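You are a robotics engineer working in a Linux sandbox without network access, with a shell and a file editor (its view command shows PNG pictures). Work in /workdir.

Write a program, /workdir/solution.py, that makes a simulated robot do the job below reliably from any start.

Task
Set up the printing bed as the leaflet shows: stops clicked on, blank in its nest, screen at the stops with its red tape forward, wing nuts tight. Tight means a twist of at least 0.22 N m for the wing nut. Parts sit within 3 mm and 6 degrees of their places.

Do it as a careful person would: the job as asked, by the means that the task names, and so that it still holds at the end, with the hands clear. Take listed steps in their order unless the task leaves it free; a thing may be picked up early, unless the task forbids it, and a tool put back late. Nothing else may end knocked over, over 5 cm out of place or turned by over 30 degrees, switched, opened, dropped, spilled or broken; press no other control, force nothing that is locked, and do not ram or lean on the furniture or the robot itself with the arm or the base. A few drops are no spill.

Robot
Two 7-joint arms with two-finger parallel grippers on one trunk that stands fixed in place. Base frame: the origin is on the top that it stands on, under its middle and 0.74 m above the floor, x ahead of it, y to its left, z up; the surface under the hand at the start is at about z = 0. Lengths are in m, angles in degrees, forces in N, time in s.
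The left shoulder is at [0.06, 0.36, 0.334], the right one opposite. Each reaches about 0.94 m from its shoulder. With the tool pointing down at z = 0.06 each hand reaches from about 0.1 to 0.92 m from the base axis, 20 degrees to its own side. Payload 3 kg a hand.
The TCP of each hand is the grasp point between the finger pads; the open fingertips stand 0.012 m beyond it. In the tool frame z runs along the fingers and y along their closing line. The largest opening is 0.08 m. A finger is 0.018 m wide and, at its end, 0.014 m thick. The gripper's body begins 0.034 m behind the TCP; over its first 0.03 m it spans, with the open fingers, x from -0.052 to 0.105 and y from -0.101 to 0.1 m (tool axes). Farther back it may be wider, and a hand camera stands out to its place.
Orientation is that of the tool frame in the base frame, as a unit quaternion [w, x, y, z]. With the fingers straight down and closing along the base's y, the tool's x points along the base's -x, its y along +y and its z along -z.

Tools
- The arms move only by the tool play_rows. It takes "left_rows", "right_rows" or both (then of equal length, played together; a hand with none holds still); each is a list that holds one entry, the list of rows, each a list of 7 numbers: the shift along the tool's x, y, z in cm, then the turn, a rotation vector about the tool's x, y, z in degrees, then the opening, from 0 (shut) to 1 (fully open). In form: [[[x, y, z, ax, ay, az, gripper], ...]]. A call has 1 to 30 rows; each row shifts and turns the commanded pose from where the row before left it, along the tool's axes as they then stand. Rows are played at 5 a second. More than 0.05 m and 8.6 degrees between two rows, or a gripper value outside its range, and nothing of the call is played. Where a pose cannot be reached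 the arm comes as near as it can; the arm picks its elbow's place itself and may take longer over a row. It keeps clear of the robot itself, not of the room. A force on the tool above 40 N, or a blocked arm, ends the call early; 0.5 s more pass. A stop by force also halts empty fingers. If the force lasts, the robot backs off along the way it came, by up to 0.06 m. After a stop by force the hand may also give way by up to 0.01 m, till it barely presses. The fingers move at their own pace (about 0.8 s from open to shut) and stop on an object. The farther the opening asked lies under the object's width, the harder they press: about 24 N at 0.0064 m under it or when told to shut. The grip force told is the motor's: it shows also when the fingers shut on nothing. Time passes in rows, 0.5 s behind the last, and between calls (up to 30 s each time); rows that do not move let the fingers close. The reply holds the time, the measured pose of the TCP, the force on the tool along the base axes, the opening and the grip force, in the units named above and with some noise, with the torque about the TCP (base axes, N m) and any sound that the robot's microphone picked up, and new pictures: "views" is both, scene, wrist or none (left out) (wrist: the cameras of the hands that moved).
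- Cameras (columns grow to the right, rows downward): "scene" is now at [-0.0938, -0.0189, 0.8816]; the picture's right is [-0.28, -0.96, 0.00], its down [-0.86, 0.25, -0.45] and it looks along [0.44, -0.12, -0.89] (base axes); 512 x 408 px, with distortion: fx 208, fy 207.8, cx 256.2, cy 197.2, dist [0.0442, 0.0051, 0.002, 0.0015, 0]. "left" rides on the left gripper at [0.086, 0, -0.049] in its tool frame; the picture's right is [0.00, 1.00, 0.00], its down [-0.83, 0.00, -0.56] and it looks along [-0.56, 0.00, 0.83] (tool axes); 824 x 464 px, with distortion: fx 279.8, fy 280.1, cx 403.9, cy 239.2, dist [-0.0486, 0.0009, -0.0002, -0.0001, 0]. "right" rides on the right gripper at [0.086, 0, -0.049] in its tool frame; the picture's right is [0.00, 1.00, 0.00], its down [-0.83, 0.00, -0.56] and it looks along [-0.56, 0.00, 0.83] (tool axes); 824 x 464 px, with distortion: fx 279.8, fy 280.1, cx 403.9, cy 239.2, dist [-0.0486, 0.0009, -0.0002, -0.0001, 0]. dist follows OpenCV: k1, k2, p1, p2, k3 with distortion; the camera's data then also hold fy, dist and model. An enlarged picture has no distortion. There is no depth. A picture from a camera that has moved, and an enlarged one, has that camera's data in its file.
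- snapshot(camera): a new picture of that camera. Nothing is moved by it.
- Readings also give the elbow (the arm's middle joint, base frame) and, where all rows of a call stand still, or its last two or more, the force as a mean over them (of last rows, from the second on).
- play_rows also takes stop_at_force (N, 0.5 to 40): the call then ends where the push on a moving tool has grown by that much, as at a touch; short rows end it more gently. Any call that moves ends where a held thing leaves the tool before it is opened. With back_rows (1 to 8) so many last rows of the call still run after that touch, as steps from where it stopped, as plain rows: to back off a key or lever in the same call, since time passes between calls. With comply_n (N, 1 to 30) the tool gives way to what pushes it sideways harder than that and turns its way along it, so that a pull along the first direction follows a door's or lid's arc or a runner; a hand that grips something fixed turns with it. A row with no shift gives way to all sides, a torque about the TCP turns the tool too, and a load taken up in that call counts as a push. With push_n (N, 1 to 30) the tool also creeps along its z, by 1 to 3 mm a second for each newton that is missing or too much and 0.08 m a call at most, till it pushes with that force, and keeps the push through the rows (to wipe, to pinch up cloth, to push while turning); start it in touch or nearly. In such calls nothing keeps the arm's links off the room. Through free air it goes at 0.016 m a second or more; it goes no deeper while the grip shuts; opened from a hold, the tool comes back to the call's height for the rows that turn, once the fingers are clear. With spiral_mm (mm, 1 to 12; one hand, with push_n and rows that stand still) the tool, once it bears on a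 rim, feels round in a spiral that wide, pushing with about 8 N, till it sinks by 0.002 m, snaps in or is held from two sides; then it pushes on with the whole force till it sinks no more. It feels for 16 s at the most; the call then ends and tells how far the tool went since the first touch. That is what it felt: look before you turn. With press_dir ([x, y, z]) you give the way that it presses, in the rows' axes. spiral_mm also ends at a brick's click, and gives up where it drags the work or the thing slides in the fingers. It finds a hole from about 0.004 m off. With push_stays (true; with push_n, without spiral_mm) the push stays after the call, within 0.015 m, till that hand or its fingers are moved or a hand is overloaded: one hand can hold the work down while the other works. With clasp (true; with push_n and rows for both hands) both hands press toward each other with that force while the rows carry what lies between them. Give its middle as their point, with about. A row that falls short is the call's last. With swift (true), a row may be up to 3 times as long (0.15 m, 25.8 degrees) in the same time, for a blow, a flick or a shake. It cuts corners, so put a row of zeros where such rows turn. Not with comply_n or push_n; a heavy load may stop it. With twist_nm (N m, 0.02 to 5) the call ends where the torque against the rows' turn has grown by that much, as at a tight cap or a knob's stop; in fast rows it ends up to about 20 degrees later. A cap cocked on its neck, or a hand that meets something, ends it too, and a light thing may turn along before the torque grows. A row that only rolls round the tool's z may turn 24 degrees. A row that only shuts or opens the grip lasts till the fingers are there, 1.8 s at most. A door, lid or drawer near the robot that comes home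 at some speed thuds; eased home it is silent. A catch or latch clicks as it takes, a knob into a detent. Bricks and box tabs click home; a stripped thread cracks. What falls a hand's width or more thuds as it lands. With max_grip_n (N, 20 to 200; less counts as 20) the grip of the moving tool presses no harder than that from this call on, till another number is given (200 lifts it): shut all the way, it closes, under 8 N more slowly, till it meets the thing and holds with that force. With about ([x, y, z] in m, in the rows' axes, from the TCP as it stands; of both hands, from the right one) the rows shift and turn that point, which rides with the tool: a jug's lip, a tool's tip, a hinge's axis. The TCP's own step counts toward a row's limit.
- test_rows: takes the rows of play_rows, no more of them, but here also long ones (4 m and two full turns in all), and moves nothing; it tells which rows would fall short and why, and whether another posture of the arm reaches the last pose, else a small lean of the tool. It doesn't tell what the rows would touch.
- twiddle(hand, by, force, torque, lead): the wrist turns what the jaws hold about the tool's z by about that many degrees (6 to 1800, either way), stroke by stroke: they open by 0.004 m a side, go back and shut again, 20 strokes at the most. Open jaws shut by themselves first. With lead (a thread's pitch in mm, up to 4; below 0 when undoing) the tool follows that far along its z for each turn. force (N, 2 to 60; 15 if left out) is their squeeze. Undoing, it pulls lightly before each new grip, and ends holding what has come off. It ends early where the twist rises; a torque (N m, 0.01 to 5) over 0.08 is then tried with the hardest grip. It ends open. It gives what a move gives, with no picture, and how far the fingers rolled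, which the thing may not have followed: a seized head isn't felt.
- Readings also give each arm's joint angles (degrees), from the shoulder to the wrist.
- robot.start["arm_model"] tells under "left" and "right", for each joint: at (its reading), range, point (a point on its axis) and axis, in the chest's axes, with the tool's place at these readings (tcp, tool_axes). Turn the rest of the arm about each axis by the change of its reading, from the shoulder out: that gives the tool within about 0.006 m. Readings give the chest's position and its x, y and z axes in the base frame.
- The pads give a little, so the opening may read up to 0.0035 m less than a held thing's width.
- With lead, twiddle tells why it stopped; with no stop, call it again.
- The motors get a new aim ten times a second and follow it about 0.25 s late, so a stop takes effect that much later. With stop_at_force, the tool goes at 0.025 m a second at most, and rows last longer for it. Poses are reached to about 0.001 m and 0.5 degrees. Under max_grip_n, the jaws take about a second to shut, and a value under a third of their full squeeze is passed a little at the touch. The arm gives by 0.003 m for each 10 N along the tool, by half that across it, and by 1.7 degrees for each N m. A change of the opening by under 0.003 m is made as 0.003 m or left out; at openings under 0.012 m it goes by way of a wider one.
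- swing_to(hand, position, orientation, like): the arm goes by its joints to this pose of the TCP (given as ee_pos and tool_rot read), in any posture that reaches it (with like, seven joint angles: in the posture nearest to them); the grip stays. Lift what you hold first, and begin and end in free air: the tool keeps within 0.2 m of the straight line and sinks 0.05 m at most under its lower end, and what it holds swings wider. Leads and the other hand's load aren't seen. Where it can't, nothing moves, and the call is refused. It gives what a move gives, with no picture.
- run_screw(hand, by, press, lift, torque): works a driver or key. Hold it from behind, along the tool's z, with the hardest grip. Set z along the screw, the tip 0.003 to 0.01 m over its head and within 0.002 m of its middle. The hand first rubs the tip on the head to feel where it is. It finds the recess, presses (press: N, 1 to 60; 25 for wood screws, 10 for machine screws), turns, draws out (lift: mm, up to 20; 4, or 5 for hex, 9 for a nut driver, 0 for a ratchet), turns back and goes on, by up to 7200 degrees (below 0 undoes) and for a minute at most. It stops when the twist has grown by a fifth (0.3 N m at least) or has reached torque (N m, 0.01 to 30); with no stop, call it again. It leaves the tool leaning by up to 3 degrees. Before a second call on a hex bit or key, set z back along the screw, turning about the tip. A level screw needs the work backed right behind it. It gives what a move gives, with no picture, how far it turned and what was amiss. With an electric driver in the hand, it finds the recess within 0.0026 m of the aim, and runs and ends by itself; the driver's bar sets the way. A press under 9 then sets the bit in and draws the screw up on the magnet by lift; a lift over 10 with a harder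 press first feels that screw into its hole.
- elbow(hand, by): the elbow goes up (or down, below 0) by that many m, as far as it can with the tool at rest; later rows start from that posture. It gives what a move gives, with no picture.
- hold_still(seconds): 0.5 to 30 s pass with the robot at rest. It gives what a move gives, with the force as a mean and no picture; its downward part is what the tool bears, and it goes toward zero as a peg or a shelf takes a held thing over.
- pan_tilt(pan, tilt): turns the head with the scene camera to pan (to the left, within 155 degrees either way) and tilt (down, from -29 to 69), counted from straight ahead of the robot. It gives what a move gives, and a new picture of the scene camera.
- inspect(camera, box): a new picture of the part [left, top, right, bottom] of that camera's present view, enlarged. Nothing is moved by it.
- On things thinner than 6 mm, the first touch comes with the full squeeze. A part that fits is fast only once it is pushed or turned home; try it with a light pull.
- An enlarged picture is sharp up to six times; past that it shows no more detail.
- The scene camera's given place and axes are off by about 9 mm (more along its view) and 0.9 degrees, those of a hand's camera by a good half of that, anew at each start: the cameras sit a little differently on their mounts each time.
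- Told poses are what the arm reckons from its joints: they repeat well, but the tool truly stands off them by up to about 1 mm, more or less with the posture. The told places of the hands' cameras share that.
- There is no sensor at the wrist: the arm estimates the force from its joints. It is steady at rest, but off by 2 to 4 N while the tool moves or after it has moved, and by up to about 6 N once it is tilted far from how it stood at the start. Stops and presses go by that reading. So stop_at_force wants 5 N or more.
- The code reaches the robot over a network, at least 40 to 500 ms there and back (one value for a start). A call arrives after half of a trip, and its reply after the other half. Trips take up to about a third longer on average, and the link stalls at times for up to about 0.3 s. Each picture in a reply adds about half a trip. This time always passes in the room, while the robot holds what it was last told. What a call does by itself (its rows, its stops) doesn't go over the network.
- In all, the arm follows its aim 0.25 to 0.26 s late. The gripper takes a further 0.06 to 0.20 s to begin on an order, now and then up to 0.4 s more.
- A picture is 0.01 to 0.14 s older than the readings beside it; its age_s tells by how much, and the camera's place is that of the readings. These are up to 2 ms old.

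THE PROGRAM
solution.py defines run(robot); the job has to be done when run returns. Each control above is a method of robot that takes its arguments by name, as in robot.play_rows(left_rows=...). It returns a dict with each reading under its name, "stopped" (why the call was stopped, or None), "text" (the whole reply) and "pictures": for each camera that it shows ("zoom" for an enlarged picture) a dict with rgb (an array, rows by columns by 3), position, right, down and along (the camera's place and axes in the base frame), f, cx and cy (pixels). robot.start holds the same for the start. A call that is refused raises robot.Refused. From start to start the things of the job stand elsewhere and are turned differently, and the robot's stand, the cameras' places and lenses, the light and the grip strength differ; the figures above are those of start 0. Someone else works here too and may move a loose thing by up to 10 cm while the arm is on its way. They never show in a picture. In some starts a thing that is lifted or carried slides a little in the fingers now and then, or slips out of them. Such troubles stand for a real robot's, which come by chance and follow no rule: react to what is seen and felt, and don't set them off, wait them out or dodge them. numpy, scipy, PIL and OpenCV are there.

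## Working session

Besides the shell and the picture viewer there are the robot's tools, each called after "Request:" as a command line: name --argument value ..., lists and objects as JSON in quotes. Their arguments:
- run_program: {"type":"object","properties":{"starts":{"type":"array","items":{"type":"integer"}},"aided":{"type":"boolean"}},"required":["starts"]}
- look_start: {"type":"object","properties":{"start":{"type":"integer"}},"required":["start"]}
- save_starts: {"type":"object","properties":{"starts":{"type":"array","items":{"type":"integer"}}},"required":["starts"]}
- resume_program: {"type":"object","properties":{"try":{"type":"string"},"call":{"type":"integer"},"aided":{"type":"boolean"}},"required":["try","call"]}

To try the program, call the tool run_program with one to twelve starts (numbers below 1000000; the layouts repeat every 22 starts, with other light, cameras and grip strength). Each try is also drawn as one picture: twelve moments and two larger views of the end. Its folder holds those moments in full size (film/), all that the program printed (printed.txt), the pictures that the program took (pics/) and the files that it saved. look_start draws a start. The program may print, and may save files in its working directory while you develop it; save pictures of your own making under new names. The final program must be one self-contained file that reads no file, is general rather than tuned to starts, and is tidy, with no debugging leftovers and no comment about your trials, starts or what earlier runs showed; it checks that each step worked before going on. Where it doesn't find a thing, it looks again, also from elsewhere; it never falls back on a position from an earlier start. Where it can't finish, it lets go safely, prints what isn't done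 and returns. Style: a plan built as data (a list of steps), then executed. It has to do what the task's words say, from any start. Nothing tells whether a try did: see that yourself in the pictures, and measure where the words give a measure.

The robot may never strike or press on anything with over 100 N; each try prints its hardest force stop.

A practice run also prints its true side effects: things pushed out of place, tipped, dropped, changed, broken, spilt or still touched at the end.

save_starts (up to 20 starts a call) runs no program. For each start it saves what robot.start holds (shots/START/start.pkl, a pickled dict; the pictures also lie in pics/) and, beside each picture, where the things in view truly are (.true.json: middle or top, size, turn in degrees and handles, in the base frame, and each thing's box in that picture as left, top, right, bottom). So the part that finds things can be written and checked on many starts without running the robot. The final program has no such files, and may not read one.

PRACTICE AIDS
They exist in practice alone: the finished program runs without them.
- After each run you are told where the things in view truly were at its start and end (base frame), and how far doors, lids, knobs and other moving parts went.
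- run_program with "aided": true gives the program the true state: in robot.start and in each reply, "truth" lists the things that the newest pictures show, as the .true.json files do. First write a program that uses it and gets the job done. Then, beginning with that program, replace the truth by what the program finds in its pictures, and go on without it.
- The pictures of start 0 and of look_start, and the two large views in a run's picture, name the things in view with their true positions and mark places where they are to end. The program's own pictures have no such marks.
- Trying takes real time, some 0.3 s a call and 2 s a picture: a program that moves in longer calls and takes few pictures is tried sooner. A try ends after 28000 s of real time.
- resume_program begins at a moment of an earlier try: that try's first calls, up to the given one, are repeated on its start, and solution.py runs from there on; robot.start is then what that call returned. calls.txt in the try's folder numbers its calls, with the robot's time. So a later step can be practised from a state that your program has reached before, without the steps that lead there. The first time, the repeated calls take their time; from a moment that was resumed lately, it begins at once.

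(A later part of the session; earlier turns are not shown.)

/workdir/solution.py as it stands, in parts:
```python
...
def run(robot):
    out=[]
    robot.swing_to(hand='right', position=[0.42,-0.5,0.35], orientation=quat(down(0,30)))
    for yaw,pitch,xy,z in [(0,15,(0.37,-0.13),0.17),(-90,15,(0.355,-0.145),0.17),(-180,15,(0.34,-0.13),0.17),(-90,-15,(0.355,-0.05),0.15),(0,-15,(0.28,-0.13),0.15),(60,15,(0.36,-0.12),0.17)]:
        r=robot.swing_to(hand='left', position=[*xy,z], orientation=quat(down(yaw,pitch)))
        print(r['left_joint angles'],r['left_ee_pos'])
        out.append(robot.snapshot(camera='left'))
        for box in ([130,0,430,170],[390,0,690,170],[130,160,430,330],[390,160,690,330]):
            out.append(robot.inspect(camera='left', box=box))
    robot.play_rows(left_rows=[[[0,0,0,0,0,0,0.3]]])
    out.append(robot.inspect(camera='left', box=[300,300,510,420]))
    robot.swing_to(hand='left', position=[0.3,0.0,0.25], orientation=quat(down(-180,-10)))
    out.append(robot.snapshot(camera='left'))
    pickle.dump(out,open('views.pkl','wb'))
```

View /tmp/m.png

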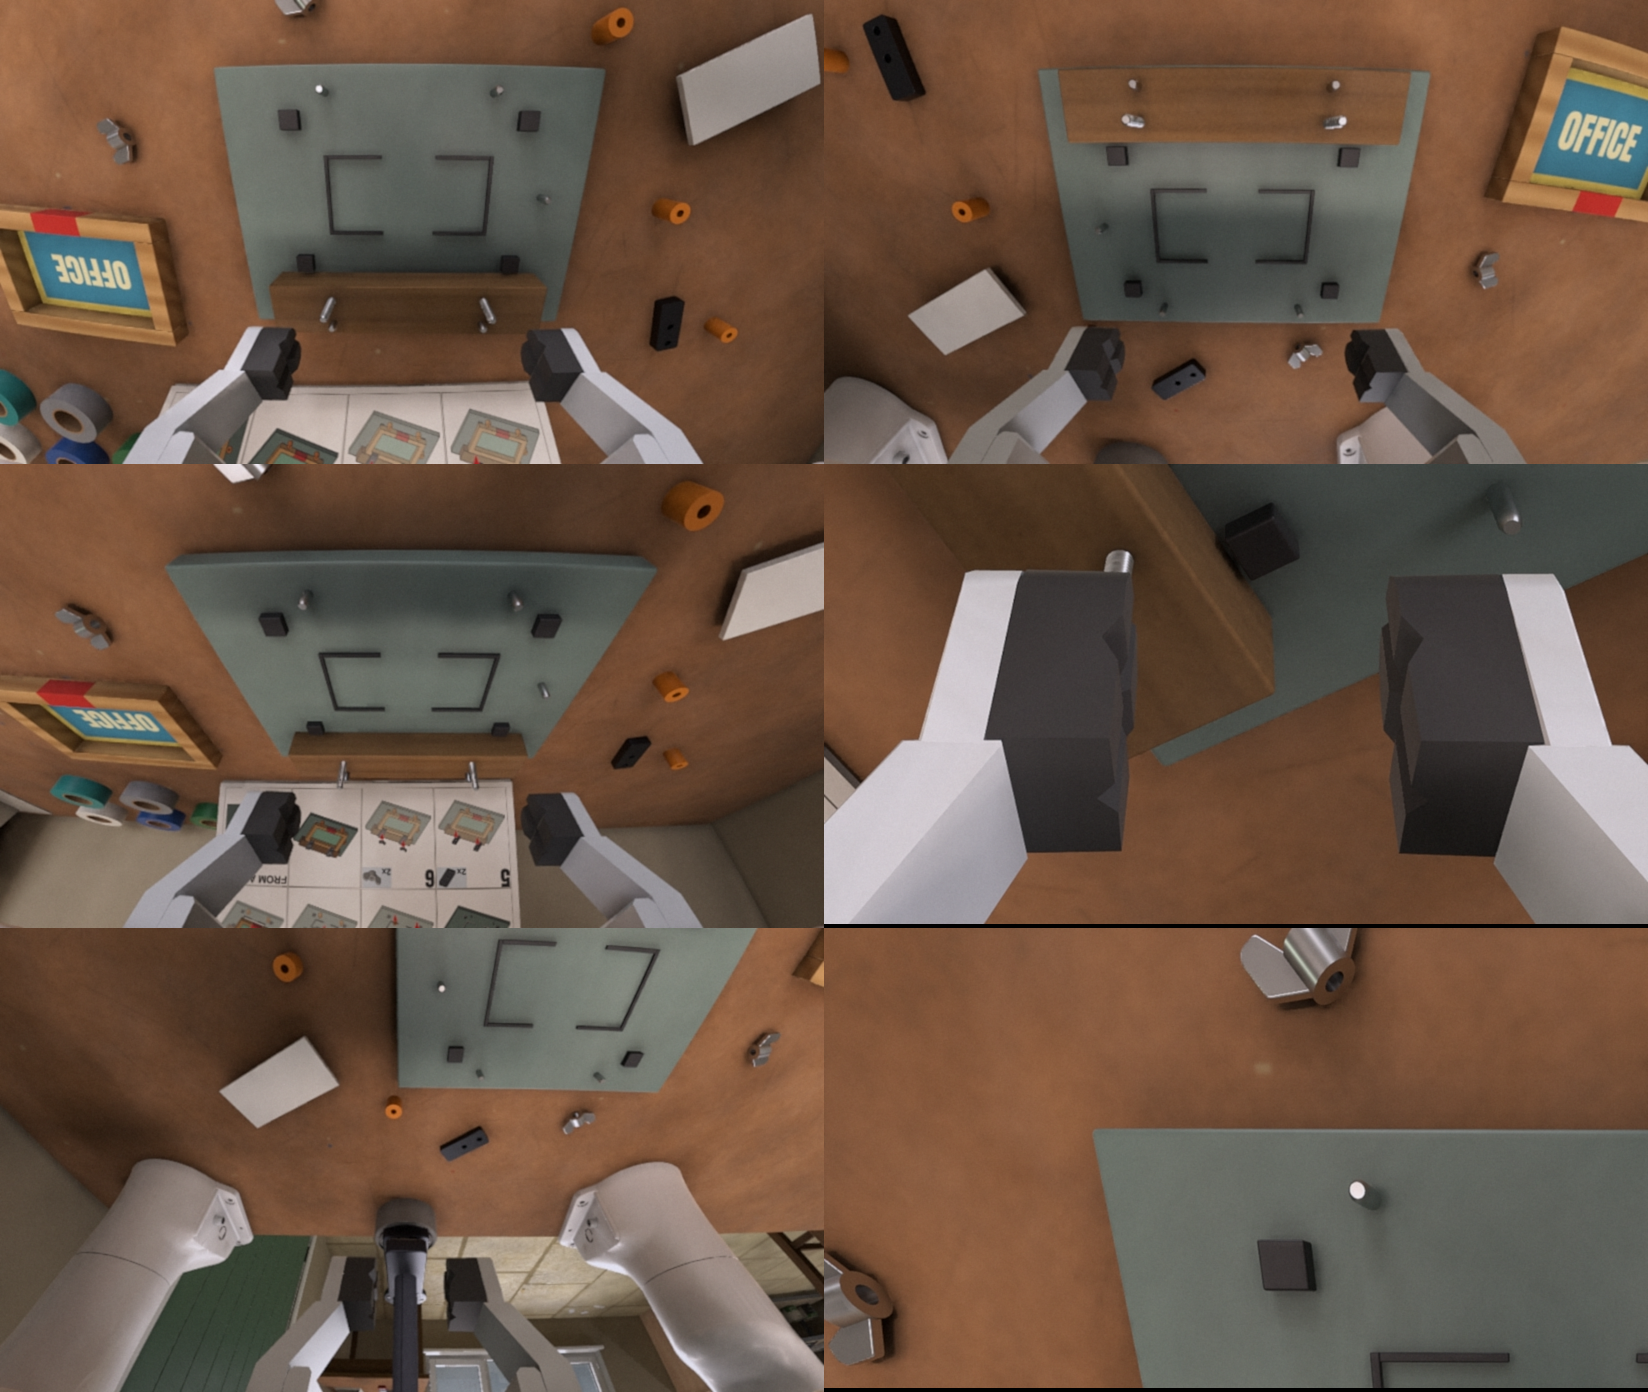

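```bash
mkdir -p /workdir/src /workdir/dev; cd /workdir; cat > src/10_geometry.py <<'EOF'
import itertools

import cv2
import numpy as np
from scipy import ndimage
from scipy.spatial import ConvexHull
from scipy.spatial.transform import Rotation

MM = 0.001
X, Y, Z = np.eye(3)


# ---------------------------------------------------------------- poses and solids

def shift(x=0.0, y=0.0, z=0.0):
    pose = np.eye(4)
    pose[:3, 3] = x, y, z
    return pose


def turn(axis, degrees):
    pose = np.eye(4)
    pose[:3, :3] = Rotation.from_rotvec(np.radians(degrees) * np.asarray(axis)).as_matrix()
    return pose


def nudge(step):
    """The pose made of a shift (m) and a rotation vector (rad)."""
    pose = shift(*step[:3])
    pose[:3, :3] = Rotation.from_rotvec(step[3:]).as_matrix()
    return pose


def step_of(pose):
    return np.r_[pose[:3, 3], Rotation.from_matrix(pose[:3, :3]).as_rotvec()]


def inverse(pose):
    return np.linalg.inv(pose)


def moved(pose, points):
    return np.asarray(points, float) @ pose[:3, :3].T + pose[:3, 3]


def flat(x, y, yaw, z=0.0):
    return shift(x, y, z) @ turn(Z, yaw)


def yaw_of(pose):
    return float(np.degrees(np.arctan2(pose[1, 0], pose[0, 0])))


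def apart(a, b):
    """Distance (m) and angle (degrees) between two poses."""
    step = step_of(inverse(a) @ b)
    return np.linalg.norm(step[:3]), np.degrees(np.linalg.norm(step[3:]))


def angle_between(a, b):
    return float(np.degrees(np.arccos(np.clip(np.dot(a, b), -1, 1))))


class Solid:
    """A convex body, given by its corners in mm."""

    def __init__(self, corners):
        points = np.asarray(corners, float) * MM
        hull = ConvexHull(points)
        self.corners = points[hull.vertices]
        self.planes = np.unique(hull.equations.round(7), axis=0)
        edges = []
        for face, (triangle, others) in enumerate(zip(hull.simplices, hull.neighbors)):
            for k, other in enumerate(others):
                first, second = hull.equations[face, :3], hull.equations[other, :3]
                if face < other and first @ second < 0.9999:
                    edges.append([*points[np.delete(triangle, k)], first, second])
        self.edges = np.array(edges)

    def distance(self, points):
        return (points @ self.planes[:, :3].T + self.planes[:, 3]).max(-1)

    def hides(self, points, eye):
        start = points @ self.planes[:, :3].T + self.planes[:, 3] + 0.03 * MM
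        rate = (eye - points) @ self.planes[:, :3].T
        cut = -start / np.where(np.abs(rate) < 1e-12, 1e-12, rate)
        enter = np.where(rate <= -1e-12, cut, 0).max(1)
        leave = np.where(rate > -1e-12, cut, 1).min(1)
        return np.maximum(enter, 0) < np.minimum(leave, 1)


def box(x0, x1, y0, y1, z0, z1):
    return Solid(list(itertools.product((x0, x1), (y0, y1), (z0, z1))))


def circle(x, y, z, radius, sides=32):
    a = np.arange(sides) * 2 * np.pi / sides
    return np.c_[x + radius * np.cos(a), y + radius * np.sin(a), np.full(sides, z)]


def post(x, y, radius, z0, z1, chamfer=0.0):
    rings = [(z0, radius), (z1 - chamfer, radius), (z1, radius - chamfer)]
    return Solid(np.vstack([circle(x, y, z, r) for z, r in rings]))


def rim(corners, normal):
    """Edges of a closed line (mm) that is drawn on a face with this normal."""
    points = np.asarray(corners, float) * MM
    normals = np.tile(np.asarray(normal, float), (len(points), 1))
    return np.stack([points, np.roll(points, 1, 0), normals, normals], 1)


class Shape:
    """Convex solids and lines on their faces."""

    def __init__(self, solids, rims=()):
        self.solids = solids
        self.corners = np.vstack([s.corners for s in solids])
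        self.edges = np.concatenate([s.edges for s in solids] + list(rims))
        bend = (self.edges[:, 2] * self.edges[:, 3]).sum(1)
        self.drawn = (bend < 0.8) | (bend > 0.99995)

    def distance(self, points):
        return np.min([s.distance(points) for s in self.solids], 0)

    def hides(self, points, eye):
        return np.any([s.hides(points, eye) for s in self.solids], 0)

    def outline(self, eye, spacing):
        """Points on the edges that show from the eye, and the edges' directions there."""
        start, end, first, second = self.edges.transpose(1, 0, 2)
        front = ((eye - start) * first).sum(1) > 0, ((eye - start) * second).sum(1) > 0
        seen = (front[0] != front[1]) | (front[0] & self.drawn)
        start, along = start[seen], (end - start)[seen]
        length = np.linalg.norm(along, axis=1)
        ends = np.cumsum(length)
        marks = np.arange(spacing / 2, ends[-1], spacing)
        edge = np.searchsorted(ends, marks)
        share = 1 - (ends[edge] - marks) / length[edge]
        points = start[edge] + along[edge] * share[:, None]
        free = ~self.hides(points, eye)
        return points[free], (along / length[:, None])[edge][free]
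EOF
cat > dev/meas.py <<'EOF'
import sys,pickle; sys.path.insert(0,'/workdir/src')
exec(open('/workdir/src/10_geometry.py').read())
o=pickle.load(open('/workdir/runs/008_start0/views.pkl','rb'))
pics=[list(r['pictures'].values())[0] for r in o]
def proj(p,P):
    d=P-p['position']; z=d@p['along']; x=d@p['right']/z; y=d@p['down']/z
    if 'dist' in p:
        k=p['dist']; r2=x*x+y*y; g=1+k[0]*r2+k[1]*r2*r2; x,y=x*g,y*g
    return np.stack([p['cx']+p['f']*x,p['cy']+p.get('fy',p['f'])*y],-1)
B=flat(0.355,-0.13,-90)
outs=[]
for i,z in ((0,0.015),(10,0.043)):
    xs=np.arange(-150,150,1/3)*MM; ys=np.arange(115,-115,-1/3)*MM
    G=np.stack([*np.meshgrid(xs,ys),np.full((len(ys),len(xs)),z)],-1)
    uv=proj(pics[i],moved(B,G)).astype(np.float32)
    im=cv2.remap(pics[i]['rgb'],uv[...,0],uv[...,1],cv2.INTER_CUBIC)
    im=np.clip(im*1.5,0,255).astype(np.uint8)
    for x in range(-140,141,20):
        cv2.line(im,((x+150)*3,0),((x+150)*3,700),(255,255,0) if x==0 else (120,120,255),1); cv2.putText(im,str(x),((x+150)*3,12),0,0.4,(255,255,255))
    for y in range(-100,101,20):
        cv2.line(im,(0,(115-y)*3),(900,(115-y)*3),(255,255,0) if y==0 else (120,120,255),1); cv2.putText(im,str(y),(0,(115-y)*3),0,0.4,(255,255,255))
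    outs.append(im)
cv2.imwrite('/tmp/m.png',np.hstack(outs)[...,::-1])
EOF
python3 dev/meas.py
```

```text
(no output)
```

View /tmp/m.png

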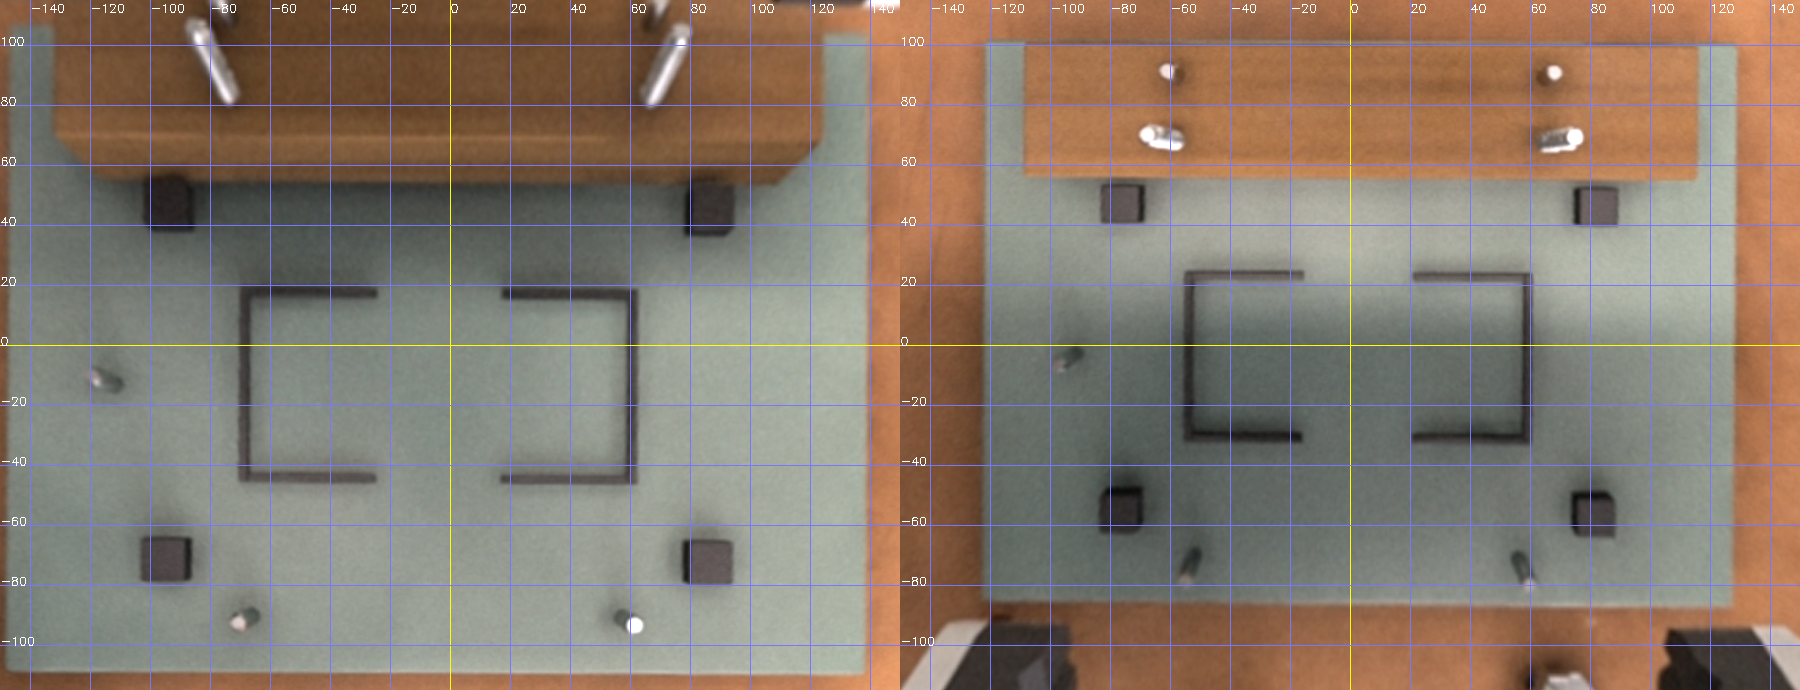

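```bash
cd /workdir; cat > src/30_view.py <<'EOF'


# ---------------------------------------------------------------- pictures and edge fitting

def told_pose(picture):
    u, _, v = np.linalg.svd(np.c_[picture["right"], picture["down"], picture["along"]])
    pose = shift(*picture["position"])
    pose[:3, :3] = u @ v
    return pose


class View:
    """A picture with its camera. `fix` is the camera's true seat in its told frame."""

    def __init__(self, picture, fix=np.eye(4), blockers=()):
        self.rgb = cv2.GaussianBlur(np.asarray(picture["rgb"], np.float32), (0, 0), 0.8)
        self.size = np.array(self.rgb.shape[1::-1])
        self.told, self.fix = told_pose(picture), fix
        self.focal = np.array([picture["f"], picture.get("fy", picture["f"])])
        self.centre = np.array([picture["cx"], picture["cy"]]) - 0.5
        self.bend = np.asarray(picture.get("dist", np.zeros(5)), float)
        self.blockers = list(blockers)

    @property
    def pose(self):
        return self.told @ self.fix

    def pixels(self, local):
        """Pixels of points in the camera's frame; far off for what it cannot see."""
        depth = np.maximum(local[..., 2], 1e-6)
        x, y = local[..., 0] / depth, local[..., 1] / depth
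        r2 = np.minimum(x * x + y * y, 5.0)
        k1, k2, p1, p2, k3 = self.bend
        gain = 1 + r2 * (k1 + r2 * (k2 + r2 * k3))
        bent = np.stack([x * gain + 2 * p1 * x * y + p2 * (r2 + 2 * x * x),
                         y * gain + 2 * p2 * x * y + p1 * (r2 + 2 * y * y)], -1)
        return np.where(r2[..., None] < 5.0, bent * self.focal + self.centre, -1e4)

    def project(self, points):
        return self.pixels(moved(inverse(self.pose), points))

    def inside(self, pixels, margin=2):
        return ((pixels >= margin) & (pixels <= self.size - 1 - margin)).all(-1)

    def blocked(self, points, more=()):
        hidden = np.zeros(len(points), bool)
        for shape, pose in [*self.blockers, *more]:
            back = inverse(pose)
            hidden |= shape.hides(moved(back, points), moved(back, self.pose[:3, 3]))
        return hidden

    def colours(self, pixels):
        grid = pixels.reshape(len(pixels), -1, 2).astype(np.float32)
        taken = cv2.remap(self.rgb, grid, None, cv2.INTER_LINEAR, borderMode=cv2.BORDER_REPLICATE)
        return taken.reshape(*pixels.shape[:-1], 3)

    def scale(self, point):
        """Pixels per metre at this point."""
        return self.focal[0] / max(moved(inverse(self.pose), point)[2], 0.03)


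class Edges:
    """Where a shape's edges should show in a view, and where they do show."""

    STEP = 0.5

    def __init__(self, view, shape, pose, reach, others=()):
        self.view = view
        scale = view.scale(pose[:3, 3])
        reach = float(np.clip(reach * scale, 2.0, 40.0))
        points, along = shape.outline(moved(inverse(pose), view.pose[:3, 3]), 4 / scale)
        pixels = view.project(moved(pose, points))
        keep = view.inside(pixels, reach + 2)
        keep[keep] = ~view.blocked(moved(pose, points[keep]), others)
        self.points, pixels = points[keep], pixels[keep]
        tangent = view.project(moved(pose, self.points + along[keep] * 1e-4)) - pixels
        tangent /= np.linalg.norm(tangent, axis=1, keepdims=True) + 1e-12
        self.normal = tangent[:, ::-1] * [1, -1]
        self.found, self.strength, self.off = pixels, np.zeros(len(pixels)), np.zeros(len(pixels))
        if len(pixels):
            self.search(pixels, tangent, reach)

    def search(self, pixels, tangent, reach):
        span = np.arange(-reach - 1.5, reach + 1.51, self.STEP)
        line = pixels[:, None] + span[:, None] * self.normal[:, None]
        profile = sum(self.view.colours(line + k * tangent[:, None]) for k in (-1.5, 0, 1.5)) / 3
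        slope = np.linalg.norm(profile[:, 4:] - profile[:, :-4], axis=2)
        level = profile.mean((1, 2))[:, None] + 30
        slope, span = slope / level, span[2:-2]
        peak = (slope[:, 1:-1] >= slope[:, :-2]) & (slope[:, 1:-1] >= slope[:, 2:])
        merit = peak * np.sqrt(slope[:, 1:-1]) * np.exp(-0.5 * (span[1:-1] / (0.7 * reach)) ** 2)
        best, row = merit.argmax(1) + 1, np.arange(len(pixels))
        before, top, after = slope[row, best - 1], slope[row, best], slope[row, best + 1]
        fine = np.clip(0.5 * (before - after) / (before - 2 * top + after - 1e-9), -0.5, 0.5)
        self.off = span[best] + fine * self.STEP
        self.found = pixels + self.off[:, None] * self.normal
        self.strength = np.clip((top - 0.04) / 0.16, 0, 1) * (merit.max(1) > 0)

    def misses(self, pose, fix=None):
        camera = self.view.pose if fix is None else self.view.told @ fix
        pixels = self.view.pixels(moved(inverse(camera) @ pose, self.points))
        return ((pixels - self.found) * self.normal).sum(1)


def robust_step(misses, strength, start, spread, width):
    """Least squares that ignores outliers and keeps each unknown within about its spread."""
    free = np.flatnonzero(spread > 0)
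    values = start.copy()
    base = misses(values)
    probes = np.eye(len(values))[free] * 1e-5
    slopes = np.stack([(misses(values + p) - base) / 1e-5 for p in probes], 1)
    step = np.zeros(len(free))
    for loosen in (3, 2, 1, 1, 1):
        weight = strength / (1 + ((base + slopes @ step) / (width * loosen)) ** 2) ** 2 / 4
        normal = slopes.T @ (slopes * weight[:, None]) + np.diag(spread[free] ** -2.0)
        step = -np.linalg.solve(normal, slopes.T @ (weight * base) + start[free] / spread[free] ** 2)
    values[free] += step
    return values
EOF
cat > dev/meas2.py <<'EOF'
import sys,pickle,time
for f in ('10_geometry','30_view'): exec(open(f'/workdir/src/{f}.py').read())
np.set_printoptions(precision=2,suppress=True,linewidth=200)
o=pickle.load(open('/workdir/runs/008_start0/views.pkl','rb'))
pics=[list(r['pictures'].values())[0] for r in o][:30]
P=dict(top=16,nx=61.5,ny=29,wall=3,wh=3,cy=-10,gap=21,padx=87.5,pady=57.5,pad=7.5,padh=8,fx=60,fy=-86,sx=-106,sy=-10,pinh=15,pinr=3,railx=110,rail0=57,rail1=103,railh=44,stx=60,sty=68,sth=74,str=3,hy=90,hh=54,hr=3,px=140,py=105)
names=list(P)
def solids(p):
    t=p['top'];c=p['cy'];S=[box(-p['px'],p['px'],-p['py'],p['py'],0,t),box(-p['railx'],p['railx'],p['rail0'],p['rail1'],t,p['railh'])]
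    for a in (-1,1):
        S.append(box(a*p['nx'],a*(p['nx']+p['wall']),c-p['ny']-p['wall'],c+p['ny']+p['wall'],t,t+p['wh']))
        for b in (-1,1):
            S.append(box(a*p['gap'],a*p['nx'],c+b*p['ny'],c+b*(p['ny']+p['wall']),t,t+p['wh']))
            S.append(box(a*p['padx']-p['pad'],a*p['padx']+p['pad'],c+b*p['pady']-p['pad'],c+b*p['pady']+p['pad'],t,t+p['padh']))
        S.append(post(a*p['fx'],p['fy'],p['pinr'],t,t+p['pinh'],1))
        S.append(post(a*p['stx'],p['sty'],p['str'],p['railh'],p['sth'],1))
        S.append(post(a*p['stx'],p['hy'],p['hr'],p['railh'],p['hh'],1))
    S.append(post(p['sx'],p['sy'],p['pinr'],t,t+p['pinh'],1))
    return S
fing=Shape([box(-12,12,39,70,-40,13),box(-12,12,-70,-39,-40,13)])
mount=shift(0.086,0,-0.049); a=np.radians(34.27); mount[:3,:3]=np.c_[[0,1,0],[-np.cos(a),0,-np.sin(a)],[-np.sin(a),0,np.cos(a)]]
views=[View(p) for p in pics]
for v in views: v.blockers=[(fing,v.told@inverse(mount))]
B0=flat(0.355,-0.13,-90)
def cornerweights(pts,S):
    # express each point as convex mix of the corners of its solid's edge
    out=[]
    allE=np.concatenate([s.edges for s in S]); A=allE[:,0];D=allE[:,1]-A
    t=np.clip(((pts[:,None]-A)*D).sum(2)/(D*D).sum(1),0,1)
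    d=np.linalg.norm(pts[:,None]-A-t[...,None]*D,axis=2); e=d.argmin(1)
    return A[e]+0,D[e]+0,t[np.arange(len(pts)),e]
def derivs(p):
    S0=solids(p); C0=np.vstack([s.corners for s in S0]); J=[]
    for n in names:
        q=dict(p); q[n]+=0.01; S1=solids(q); d=[]
        for s0,s1 in zip(S0,S1):
            j=np.linalg.norm(s0.corners[:,None]-s1.corners,axis=2).argmin(1); d.append((s1.corners[j]-s0.corners)/(0.01*MM))
        J.append(np.vstack(d))
    return S0,C0,np.stack(J,-1)
from scipy.spatial import cKDTree
NV=6
x=np.zeros(12+6*NV+len(names)+3)
P0=dict(P)
for it,reach in enumerate([8,6,4,3,2,1.5,1,1,0.7,0.7,0.6,0.6]):
    P={n:P0[n]+x[12+6*NV+i]/MM for i,n in enumerate(names)}
    S,C0,J=derivs(P); shape=Shape(S); tree=cKDTree(C0); x0=x.copy()
    E=[]
    for k,v in enumerate(views):
        if it<3 and k%5: continue
        v.fix=nudge(x[6:12]); 
        e=Edges(v,shape,B0@nudge(x[:6])@nudge(x[12+6*(k//5):18+6*(k//5)]),reach*MM)
        if not len(e.points): continue
        A,D,t=cornerweights(e.points,S); e.J=J[tree.query(A)[1]]*(1-t)[:,None,None]+J[tree.query(A+D)[1]]*t[:,None,None]; e.p0=e.points.copy(); e.k=k
        E.append(e)
    def misses(x):
        out=[]
        for e in E:
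            e.points=e.p0+e.J@(x-x0)[12+6*NV:-3]
            k=e.k
            m=e.misses(B0@nudge(x[:6])@nudge(x[12+6*(k//5):18+6*(k//5)]),nudge(x[6:12]))
            if k%5==0: m=m+e.normal@(x[-3:-1]*1000)+((e.found-e.view.centre)*e.normal).sum(1)*x[-1]
            out.append(m)
        return np.concatenate(out)
    sp=np.r_[[.01,.01,.0003,.001,.001,.05],[.01]*3+[.02]*3,([.0001]*3+[.0003]*3)*NV,[0.003 if it>1 and n not in('px','py') else 0 for n in names],[.001,.001,.003] if it>4 else [0,0,0]]
    x=robust_step(misses,np.concatenate([e.strength for e in E]),x,sp,max(reach*0.7,0.8))
    m=misses(x); print(it,len(m),np.median(np.abs(m)),x[:6]*1000,x[6:12]*1000,x[-3:]*1000)
print({n:round(P0[n]+x[12+6*NV+i]/MM,2).item() for i,n in enumerate(names)})
print(x[12:12+6*NV].reshape(-1,6)*1000)
ims=[]
for e in [E[1],E[4],E[16],E[19]]:
    im=np.clip(e.view.rgb*1.3,0,255).astype(np.uint8)[...,::-1].copy(); k=e.k
    for u in e.view.project(moved(B0@nudge(x[:6])@nudge(x[12+6*(k//5):18+6*(k//5)]),e.points)): cv2.circle(im,tuple((u*16).astype(int).tolist()),10,(0,255,255),-1,cv2.LINE_AA,4)
    ims.append(im)
cv2.imwrite('/tmp/m.png',np.vstack([np.hstack(ims[:2]),np.hstack(ims[2:])]))
EOF
time python3 dev/meas2.py
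```

```text
0 5926 1.2848401127584663 [-0.46 -1.89  2.35  1.02 -1.98 -3.82] [  0.85   0.06   0.11  -4.24 -13.74  -6.61] [0. 0. 0.]
1 5853 0.871234465608969 [-0.53 -2.25  2.48  1.91 -2.09  1.65] [ -1.5    0.61   0.01  -2.53  -6.54 -10.55] [0. 0. 0.]
2 5889 0.3459290741405906 [-0.5  -0.94  0.89  1.17 -0.48  1.8 ] [-2.42  1.11  0.09 -2.38 -3.75 -9.81] [0. 0. 0.]
3 20542 0.46828022317869755 [-0.57 -0.57  1.21  2.49 -0.2  -0.46] [-2.47  0.99  0.14 -2.75 -4.11 -7.14] [0. 0. 0.]
4 20921 0.41422485465485415 [-0.59 -0.58  1.17  2.48 -0.4  -0.09] [-2.52  0.92  0.14 -2.93 -3.91 -7.32] [0. 0. 0.]
5 21034 0.3921257434671825 [-0.59 -0.56  1.16  2.34 -0.4   0.95] [-2.63  0.91  0.21 -2.89 -3.39 -8.23] [-0.08 -0.05 -0.72]
6 21115 0.3801865447757118 [-0.59 -0.53  1.06  2.07 -0.35  1.9 ] [-2.71  0.9   0.21 -2.92 -2.98 -9.12] [-0.09 -0.06 -0.68]
7 21115 0.3742503731309291 [-0.59 -0.52  1.03  2.   -0.34  1.79] [-2.71  0.9   0.19 -2.91 -3.01 -9.03] [-0.09 -0.06 -0.67]
8 21158 0.3786349878108891 [-0.59 -0.53  1.04  2.04 -0.35  1.96] [-2.72  0.91  0.17 -2.91 -2.94 -9.17] [-0.09 -0.06 -0.71]
9 21168 0.3764839764512761 [-0.59 -0.53  1.03  2.03 -0.35  1.9 ] [-2.72  0.92  0.16 -2.9  -2.97 -9.13] [-0.09 -0.06 -0.71]
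10 21149 0.37621666525645925 [-0.59 -0.53  1.04  2.04 -0.35  1.89] [-2.71  0.92  0.16 -2.88 -2.99 -9.11] [-0.09 -0.06 -0.69]
11 21164 0.3775614530488032 [-0.59 -0.53  1.03  2.03 -0.35  1.8 ] [-2.71  0.91  0.16 -2.92 -3.   -9.04] [-0.09 -0.06 -0.67]
{'top': 19.46, 'nx': 61.19, 'ny': 28.47, 'wall': 3.34, 'wh': 0.52, 'cy': -12.02, 'gap': 20.17, 'padx': 86.67, 'pady': 56.4, 'pad': 6.84, 'padh': 6.56, 'fx': 60.43, 'fy': -87.12, 'sx': -105.37, 'sy': -11.98, 'pinh': 13.88, 'pinr': 2.99, 'railx': 110.67, 'rail0': 54.46, 'rail1': 99.61, 'railh': 45.17, 'stx': 60.44, 'sty': 66.69, 'sth': 72.11, 'str': 3.04, 'hy': 87.82, 'hh': 56.07, 'hr': 2.02, 'px': 140.0, 'py': 105.0}
[[-0.06 -0.09  0.13 -0.01  0.02 -0.1 ]
 [-0.15  0.09  0.08  0.03  0.03  0.04]
 [ 0.2  -0.08 -0.13  0.02  0.03 -0.11]
 [-0.08 -0.26  0.03  0.02  0.03  0.01]
 [ 0.03  0.3   0.    0.12 -0.11  0.12]
 [ 0.06  0.03 -0.01  0.   -0.03  0.03]]
real	0m49.068s
user	0m54.244s
sys	0m2.866s
```

View /tmp/m.png

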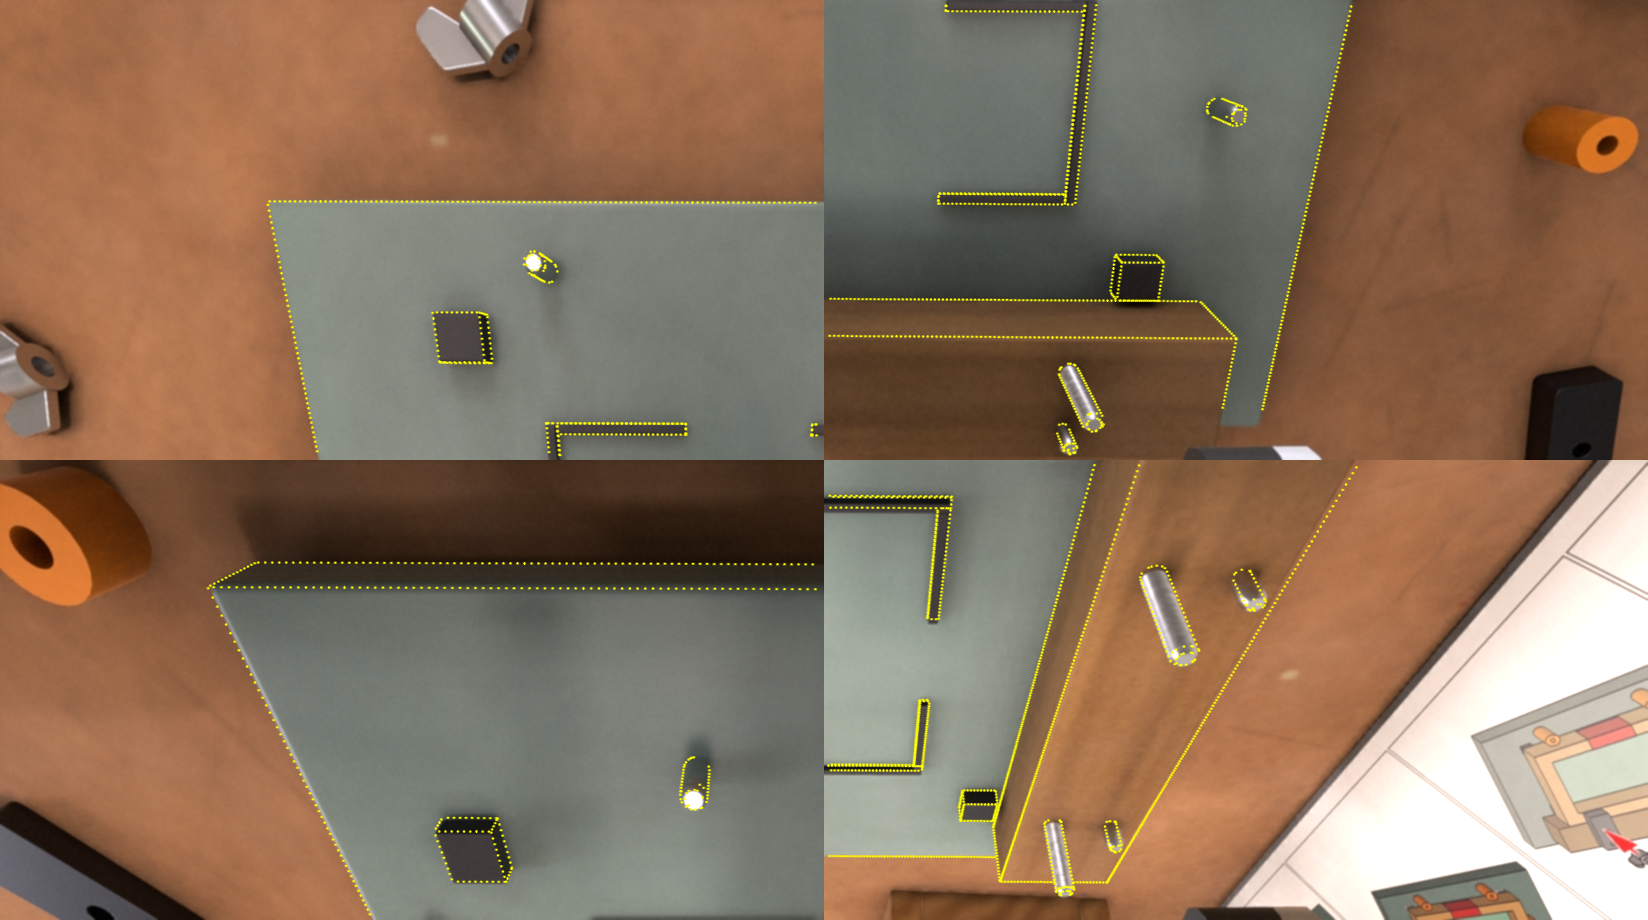

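```bash
cd /workdir; python3 - <<'EOF'
import re
s=open('src/10_geometry.py').read()
s=s.replace('''    """A convex body, given by its corners in mm."""

    def __init__(self, corners):''','''    """A convex body, given by its corners in mm. Of a plain one only the outline shows."""

    def __init__(self, corners, plain=False):''')
s=s.replace('''        self.edges = np.array(edges)
''','''        self.edges = np.array(edges)
        self.creases = ((self.edges[:, 2] * self.edges[:, 3]).sum(1) < 0.8) & (not plain)
''')
s=s.replace('''def box(x0, x1, y0, y1, z0, z1):
    return Solid(list(itertools.product((x0, x1), (y0, y1), (z0, z1))))''','''def box(x0, x1, y0, y1, z0, z1, plain=False):
    return Solid(list(itertools.product((x0, x1), (y0, y1), (z0, z1))), plain)''')
s=s.replace('''        bend = (self.edges[:, 2] * self.edges[:, 3]).sum(1)
        self.drawn = (bend < 0.8) | (bend > 0.99995)
''','''        self.drawn = np.concatenate([s.creases for s in solids] + [np.ones(len(r), bool) for r in rims])
''')
s=s.replace('''    return Solid(np.vstack([circle(x, y, z, r) for z, r in rings]))''','''    return Solid(np.vstack([circle(x, y, z, r) for z, r in rings]), plain=chamfer > 0)''')
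open('src/10_geometry.py','w').write(s)
s=open('dev/meas2.py').read()
s=re.sub(r"P=dict\(.*\n","P=dict(top=18,nx=60.8,ny=28.3,wall=3,wh=2.5,cy=-12,gap=20,padx=86,pady=56,pad=7,padh=7,fx=60,fy=-86.5,sx=-104.5,sy=-12,pinh=15,pinr=3,railx=110,rail0=54,rail1=99,railh=45,stx=60,sty=66,sth=73,str=3,hy=87,hh=57,hr=3,px=139.5,py=104.5)\n",s,1)
s=s.replace("t+p['wh']))","t+p['wh'],True))").replace("t+p['padh']))","t+p['padh'],True))")
s=s.replace("0,t),box","0,t,True),box")
s=s.replace("n not in('px','py')","n not in('stx','fx','padx')").replace("[8,6,4,3,2,1.5,1,1,0.7,0.7,0.6,0.6]","[6,4,2,1.5,1,1,0.7,0.7,0.6]")
s=s.replace("NV=6\nx=np.zeros(12+6*NV+len(names)+3)","NV=6\nx=np.zeros(12+6*NV+len(names)+3);x[6:12]=np.array([-2.7,0.9,0.1,-2.9,-3,-9])*1e-3")
s=s.replace("[.01,.01,.0003,.001,.001,.05]","[.01,.01,.002,.002,.002,.05]")
open('dev/meas2.py','w').write(s)
EOF
time python3 dev/meas2.py
```

```text
0 4604 0.4276300514879065 [-0.52 -0.64  2.35 -2.21 -0.79 -1.65] [-2.08  1.28  0.94 -2.14 -5.23 -7.16] [0. 0. 0.]
1 4620 0.3919464013893551 [-0.57 -0.61  2.4  -2.29 -1.   -0.67] [-2.23  1.23  1.03 -2.29 -4.71 -7.45] [0. 0. 0.]
2 4665 0.24568638426076822 [-0.6  -0.91  2.06  1.12 -1.65  0.65] [-2.32  1.02  1.21 -3.26 -4.24 -8.45] [0. 0. 0.]
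3 16683 0.2956338187267988 [-0.6  -0.78  1.83  2.95 -0.36  0.99] [-2.65  1.08  1.33 -2.81 -3.26 -8.22] [0. 0. 0.]
4 16738 0.2814967534057011 [-0.58 -0.81  2.01  2.95 -0.33  1.1 ] [-2.67  1.05  1.34 -2.95 -3.2  -8.32] [0. 0. 0.]
5 16758 0.2672450270715442 [-0.57 -0.83  2.23  3.13 -0.39  1.11] [-2.66  1.06  1.32 -2.94 -3.28 -8.35] [-0.09 -0.14 -0.2 ]
6 16828 0.2659753341017184 [-0.56 -0.83  2.36  3.3  -0.46  0.66] [-2.6   1.08  1.29 -2.94 -3.56 -7.98] [-0.09 -0.13 -0.23]
7 16836 0.2669731289011948 [-0.56 -0.83  2.37  3.32 -0.48  0.55] [-2.59  1.07  1.3  -2.97 -3.63 -7.87] [-0.1  -0.13 -0.22]
8 16845 0.2688138538322535 [-0.56 -0.82  2.35  3.3  -0.48  0.57] [-2.59  1.07  1.3  -2.95 -3.61 -7.9 ] [-0.09 -0.13 -0.22]
{'top': 18.72, 'nx': 60.85, 'ny': 28.32, 'wall': 2.96, 'wh': 2.43, 'cy': -11.64, 'gap': 20.11, 'padx': 86.0, 'pady': 55.98, 'pad': 6.79, 'padh': 6.56, 'fx': 60.0, 'fy': -86.23, 'sx': -104.66, 'sy': -11.63, 'pinh': 13.28, 'pinr': 2.98, 'railx': 109.73, 'rail0': 54.3, 'rail1': 99.06, 'railh': 44.3, 'stx': 60.0, 'sty': 66.53, 'sth': 70.55, 'str': 3.01, 'hy': 87.45, 'hh': 54.95, 'hr': 1.98, 'px': 138.91, 'py': 104.04}
[[-0.08  0.    0.18 -0.12  0.01 -0.02]
 [-0.1   0.14  0.12  0.05  0.03 -0.03]
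 [ 0.15 -0.07 -0.11  0.01  0.07 -0.07]
 [ 0.   -0.24 -0.09  0.05 -0.05 -0.04]
 [ 0.03  0.06 -0.11  0.07 -0.13  0.14]
 [-0.01  0.11  0.02  0.01  0.06  0.01]]<stdin>:22: DeprecationWarning: 'count' is passed as positional argument

real	0m33.105s
user	0m32.353s
sys	0m2.114s
```

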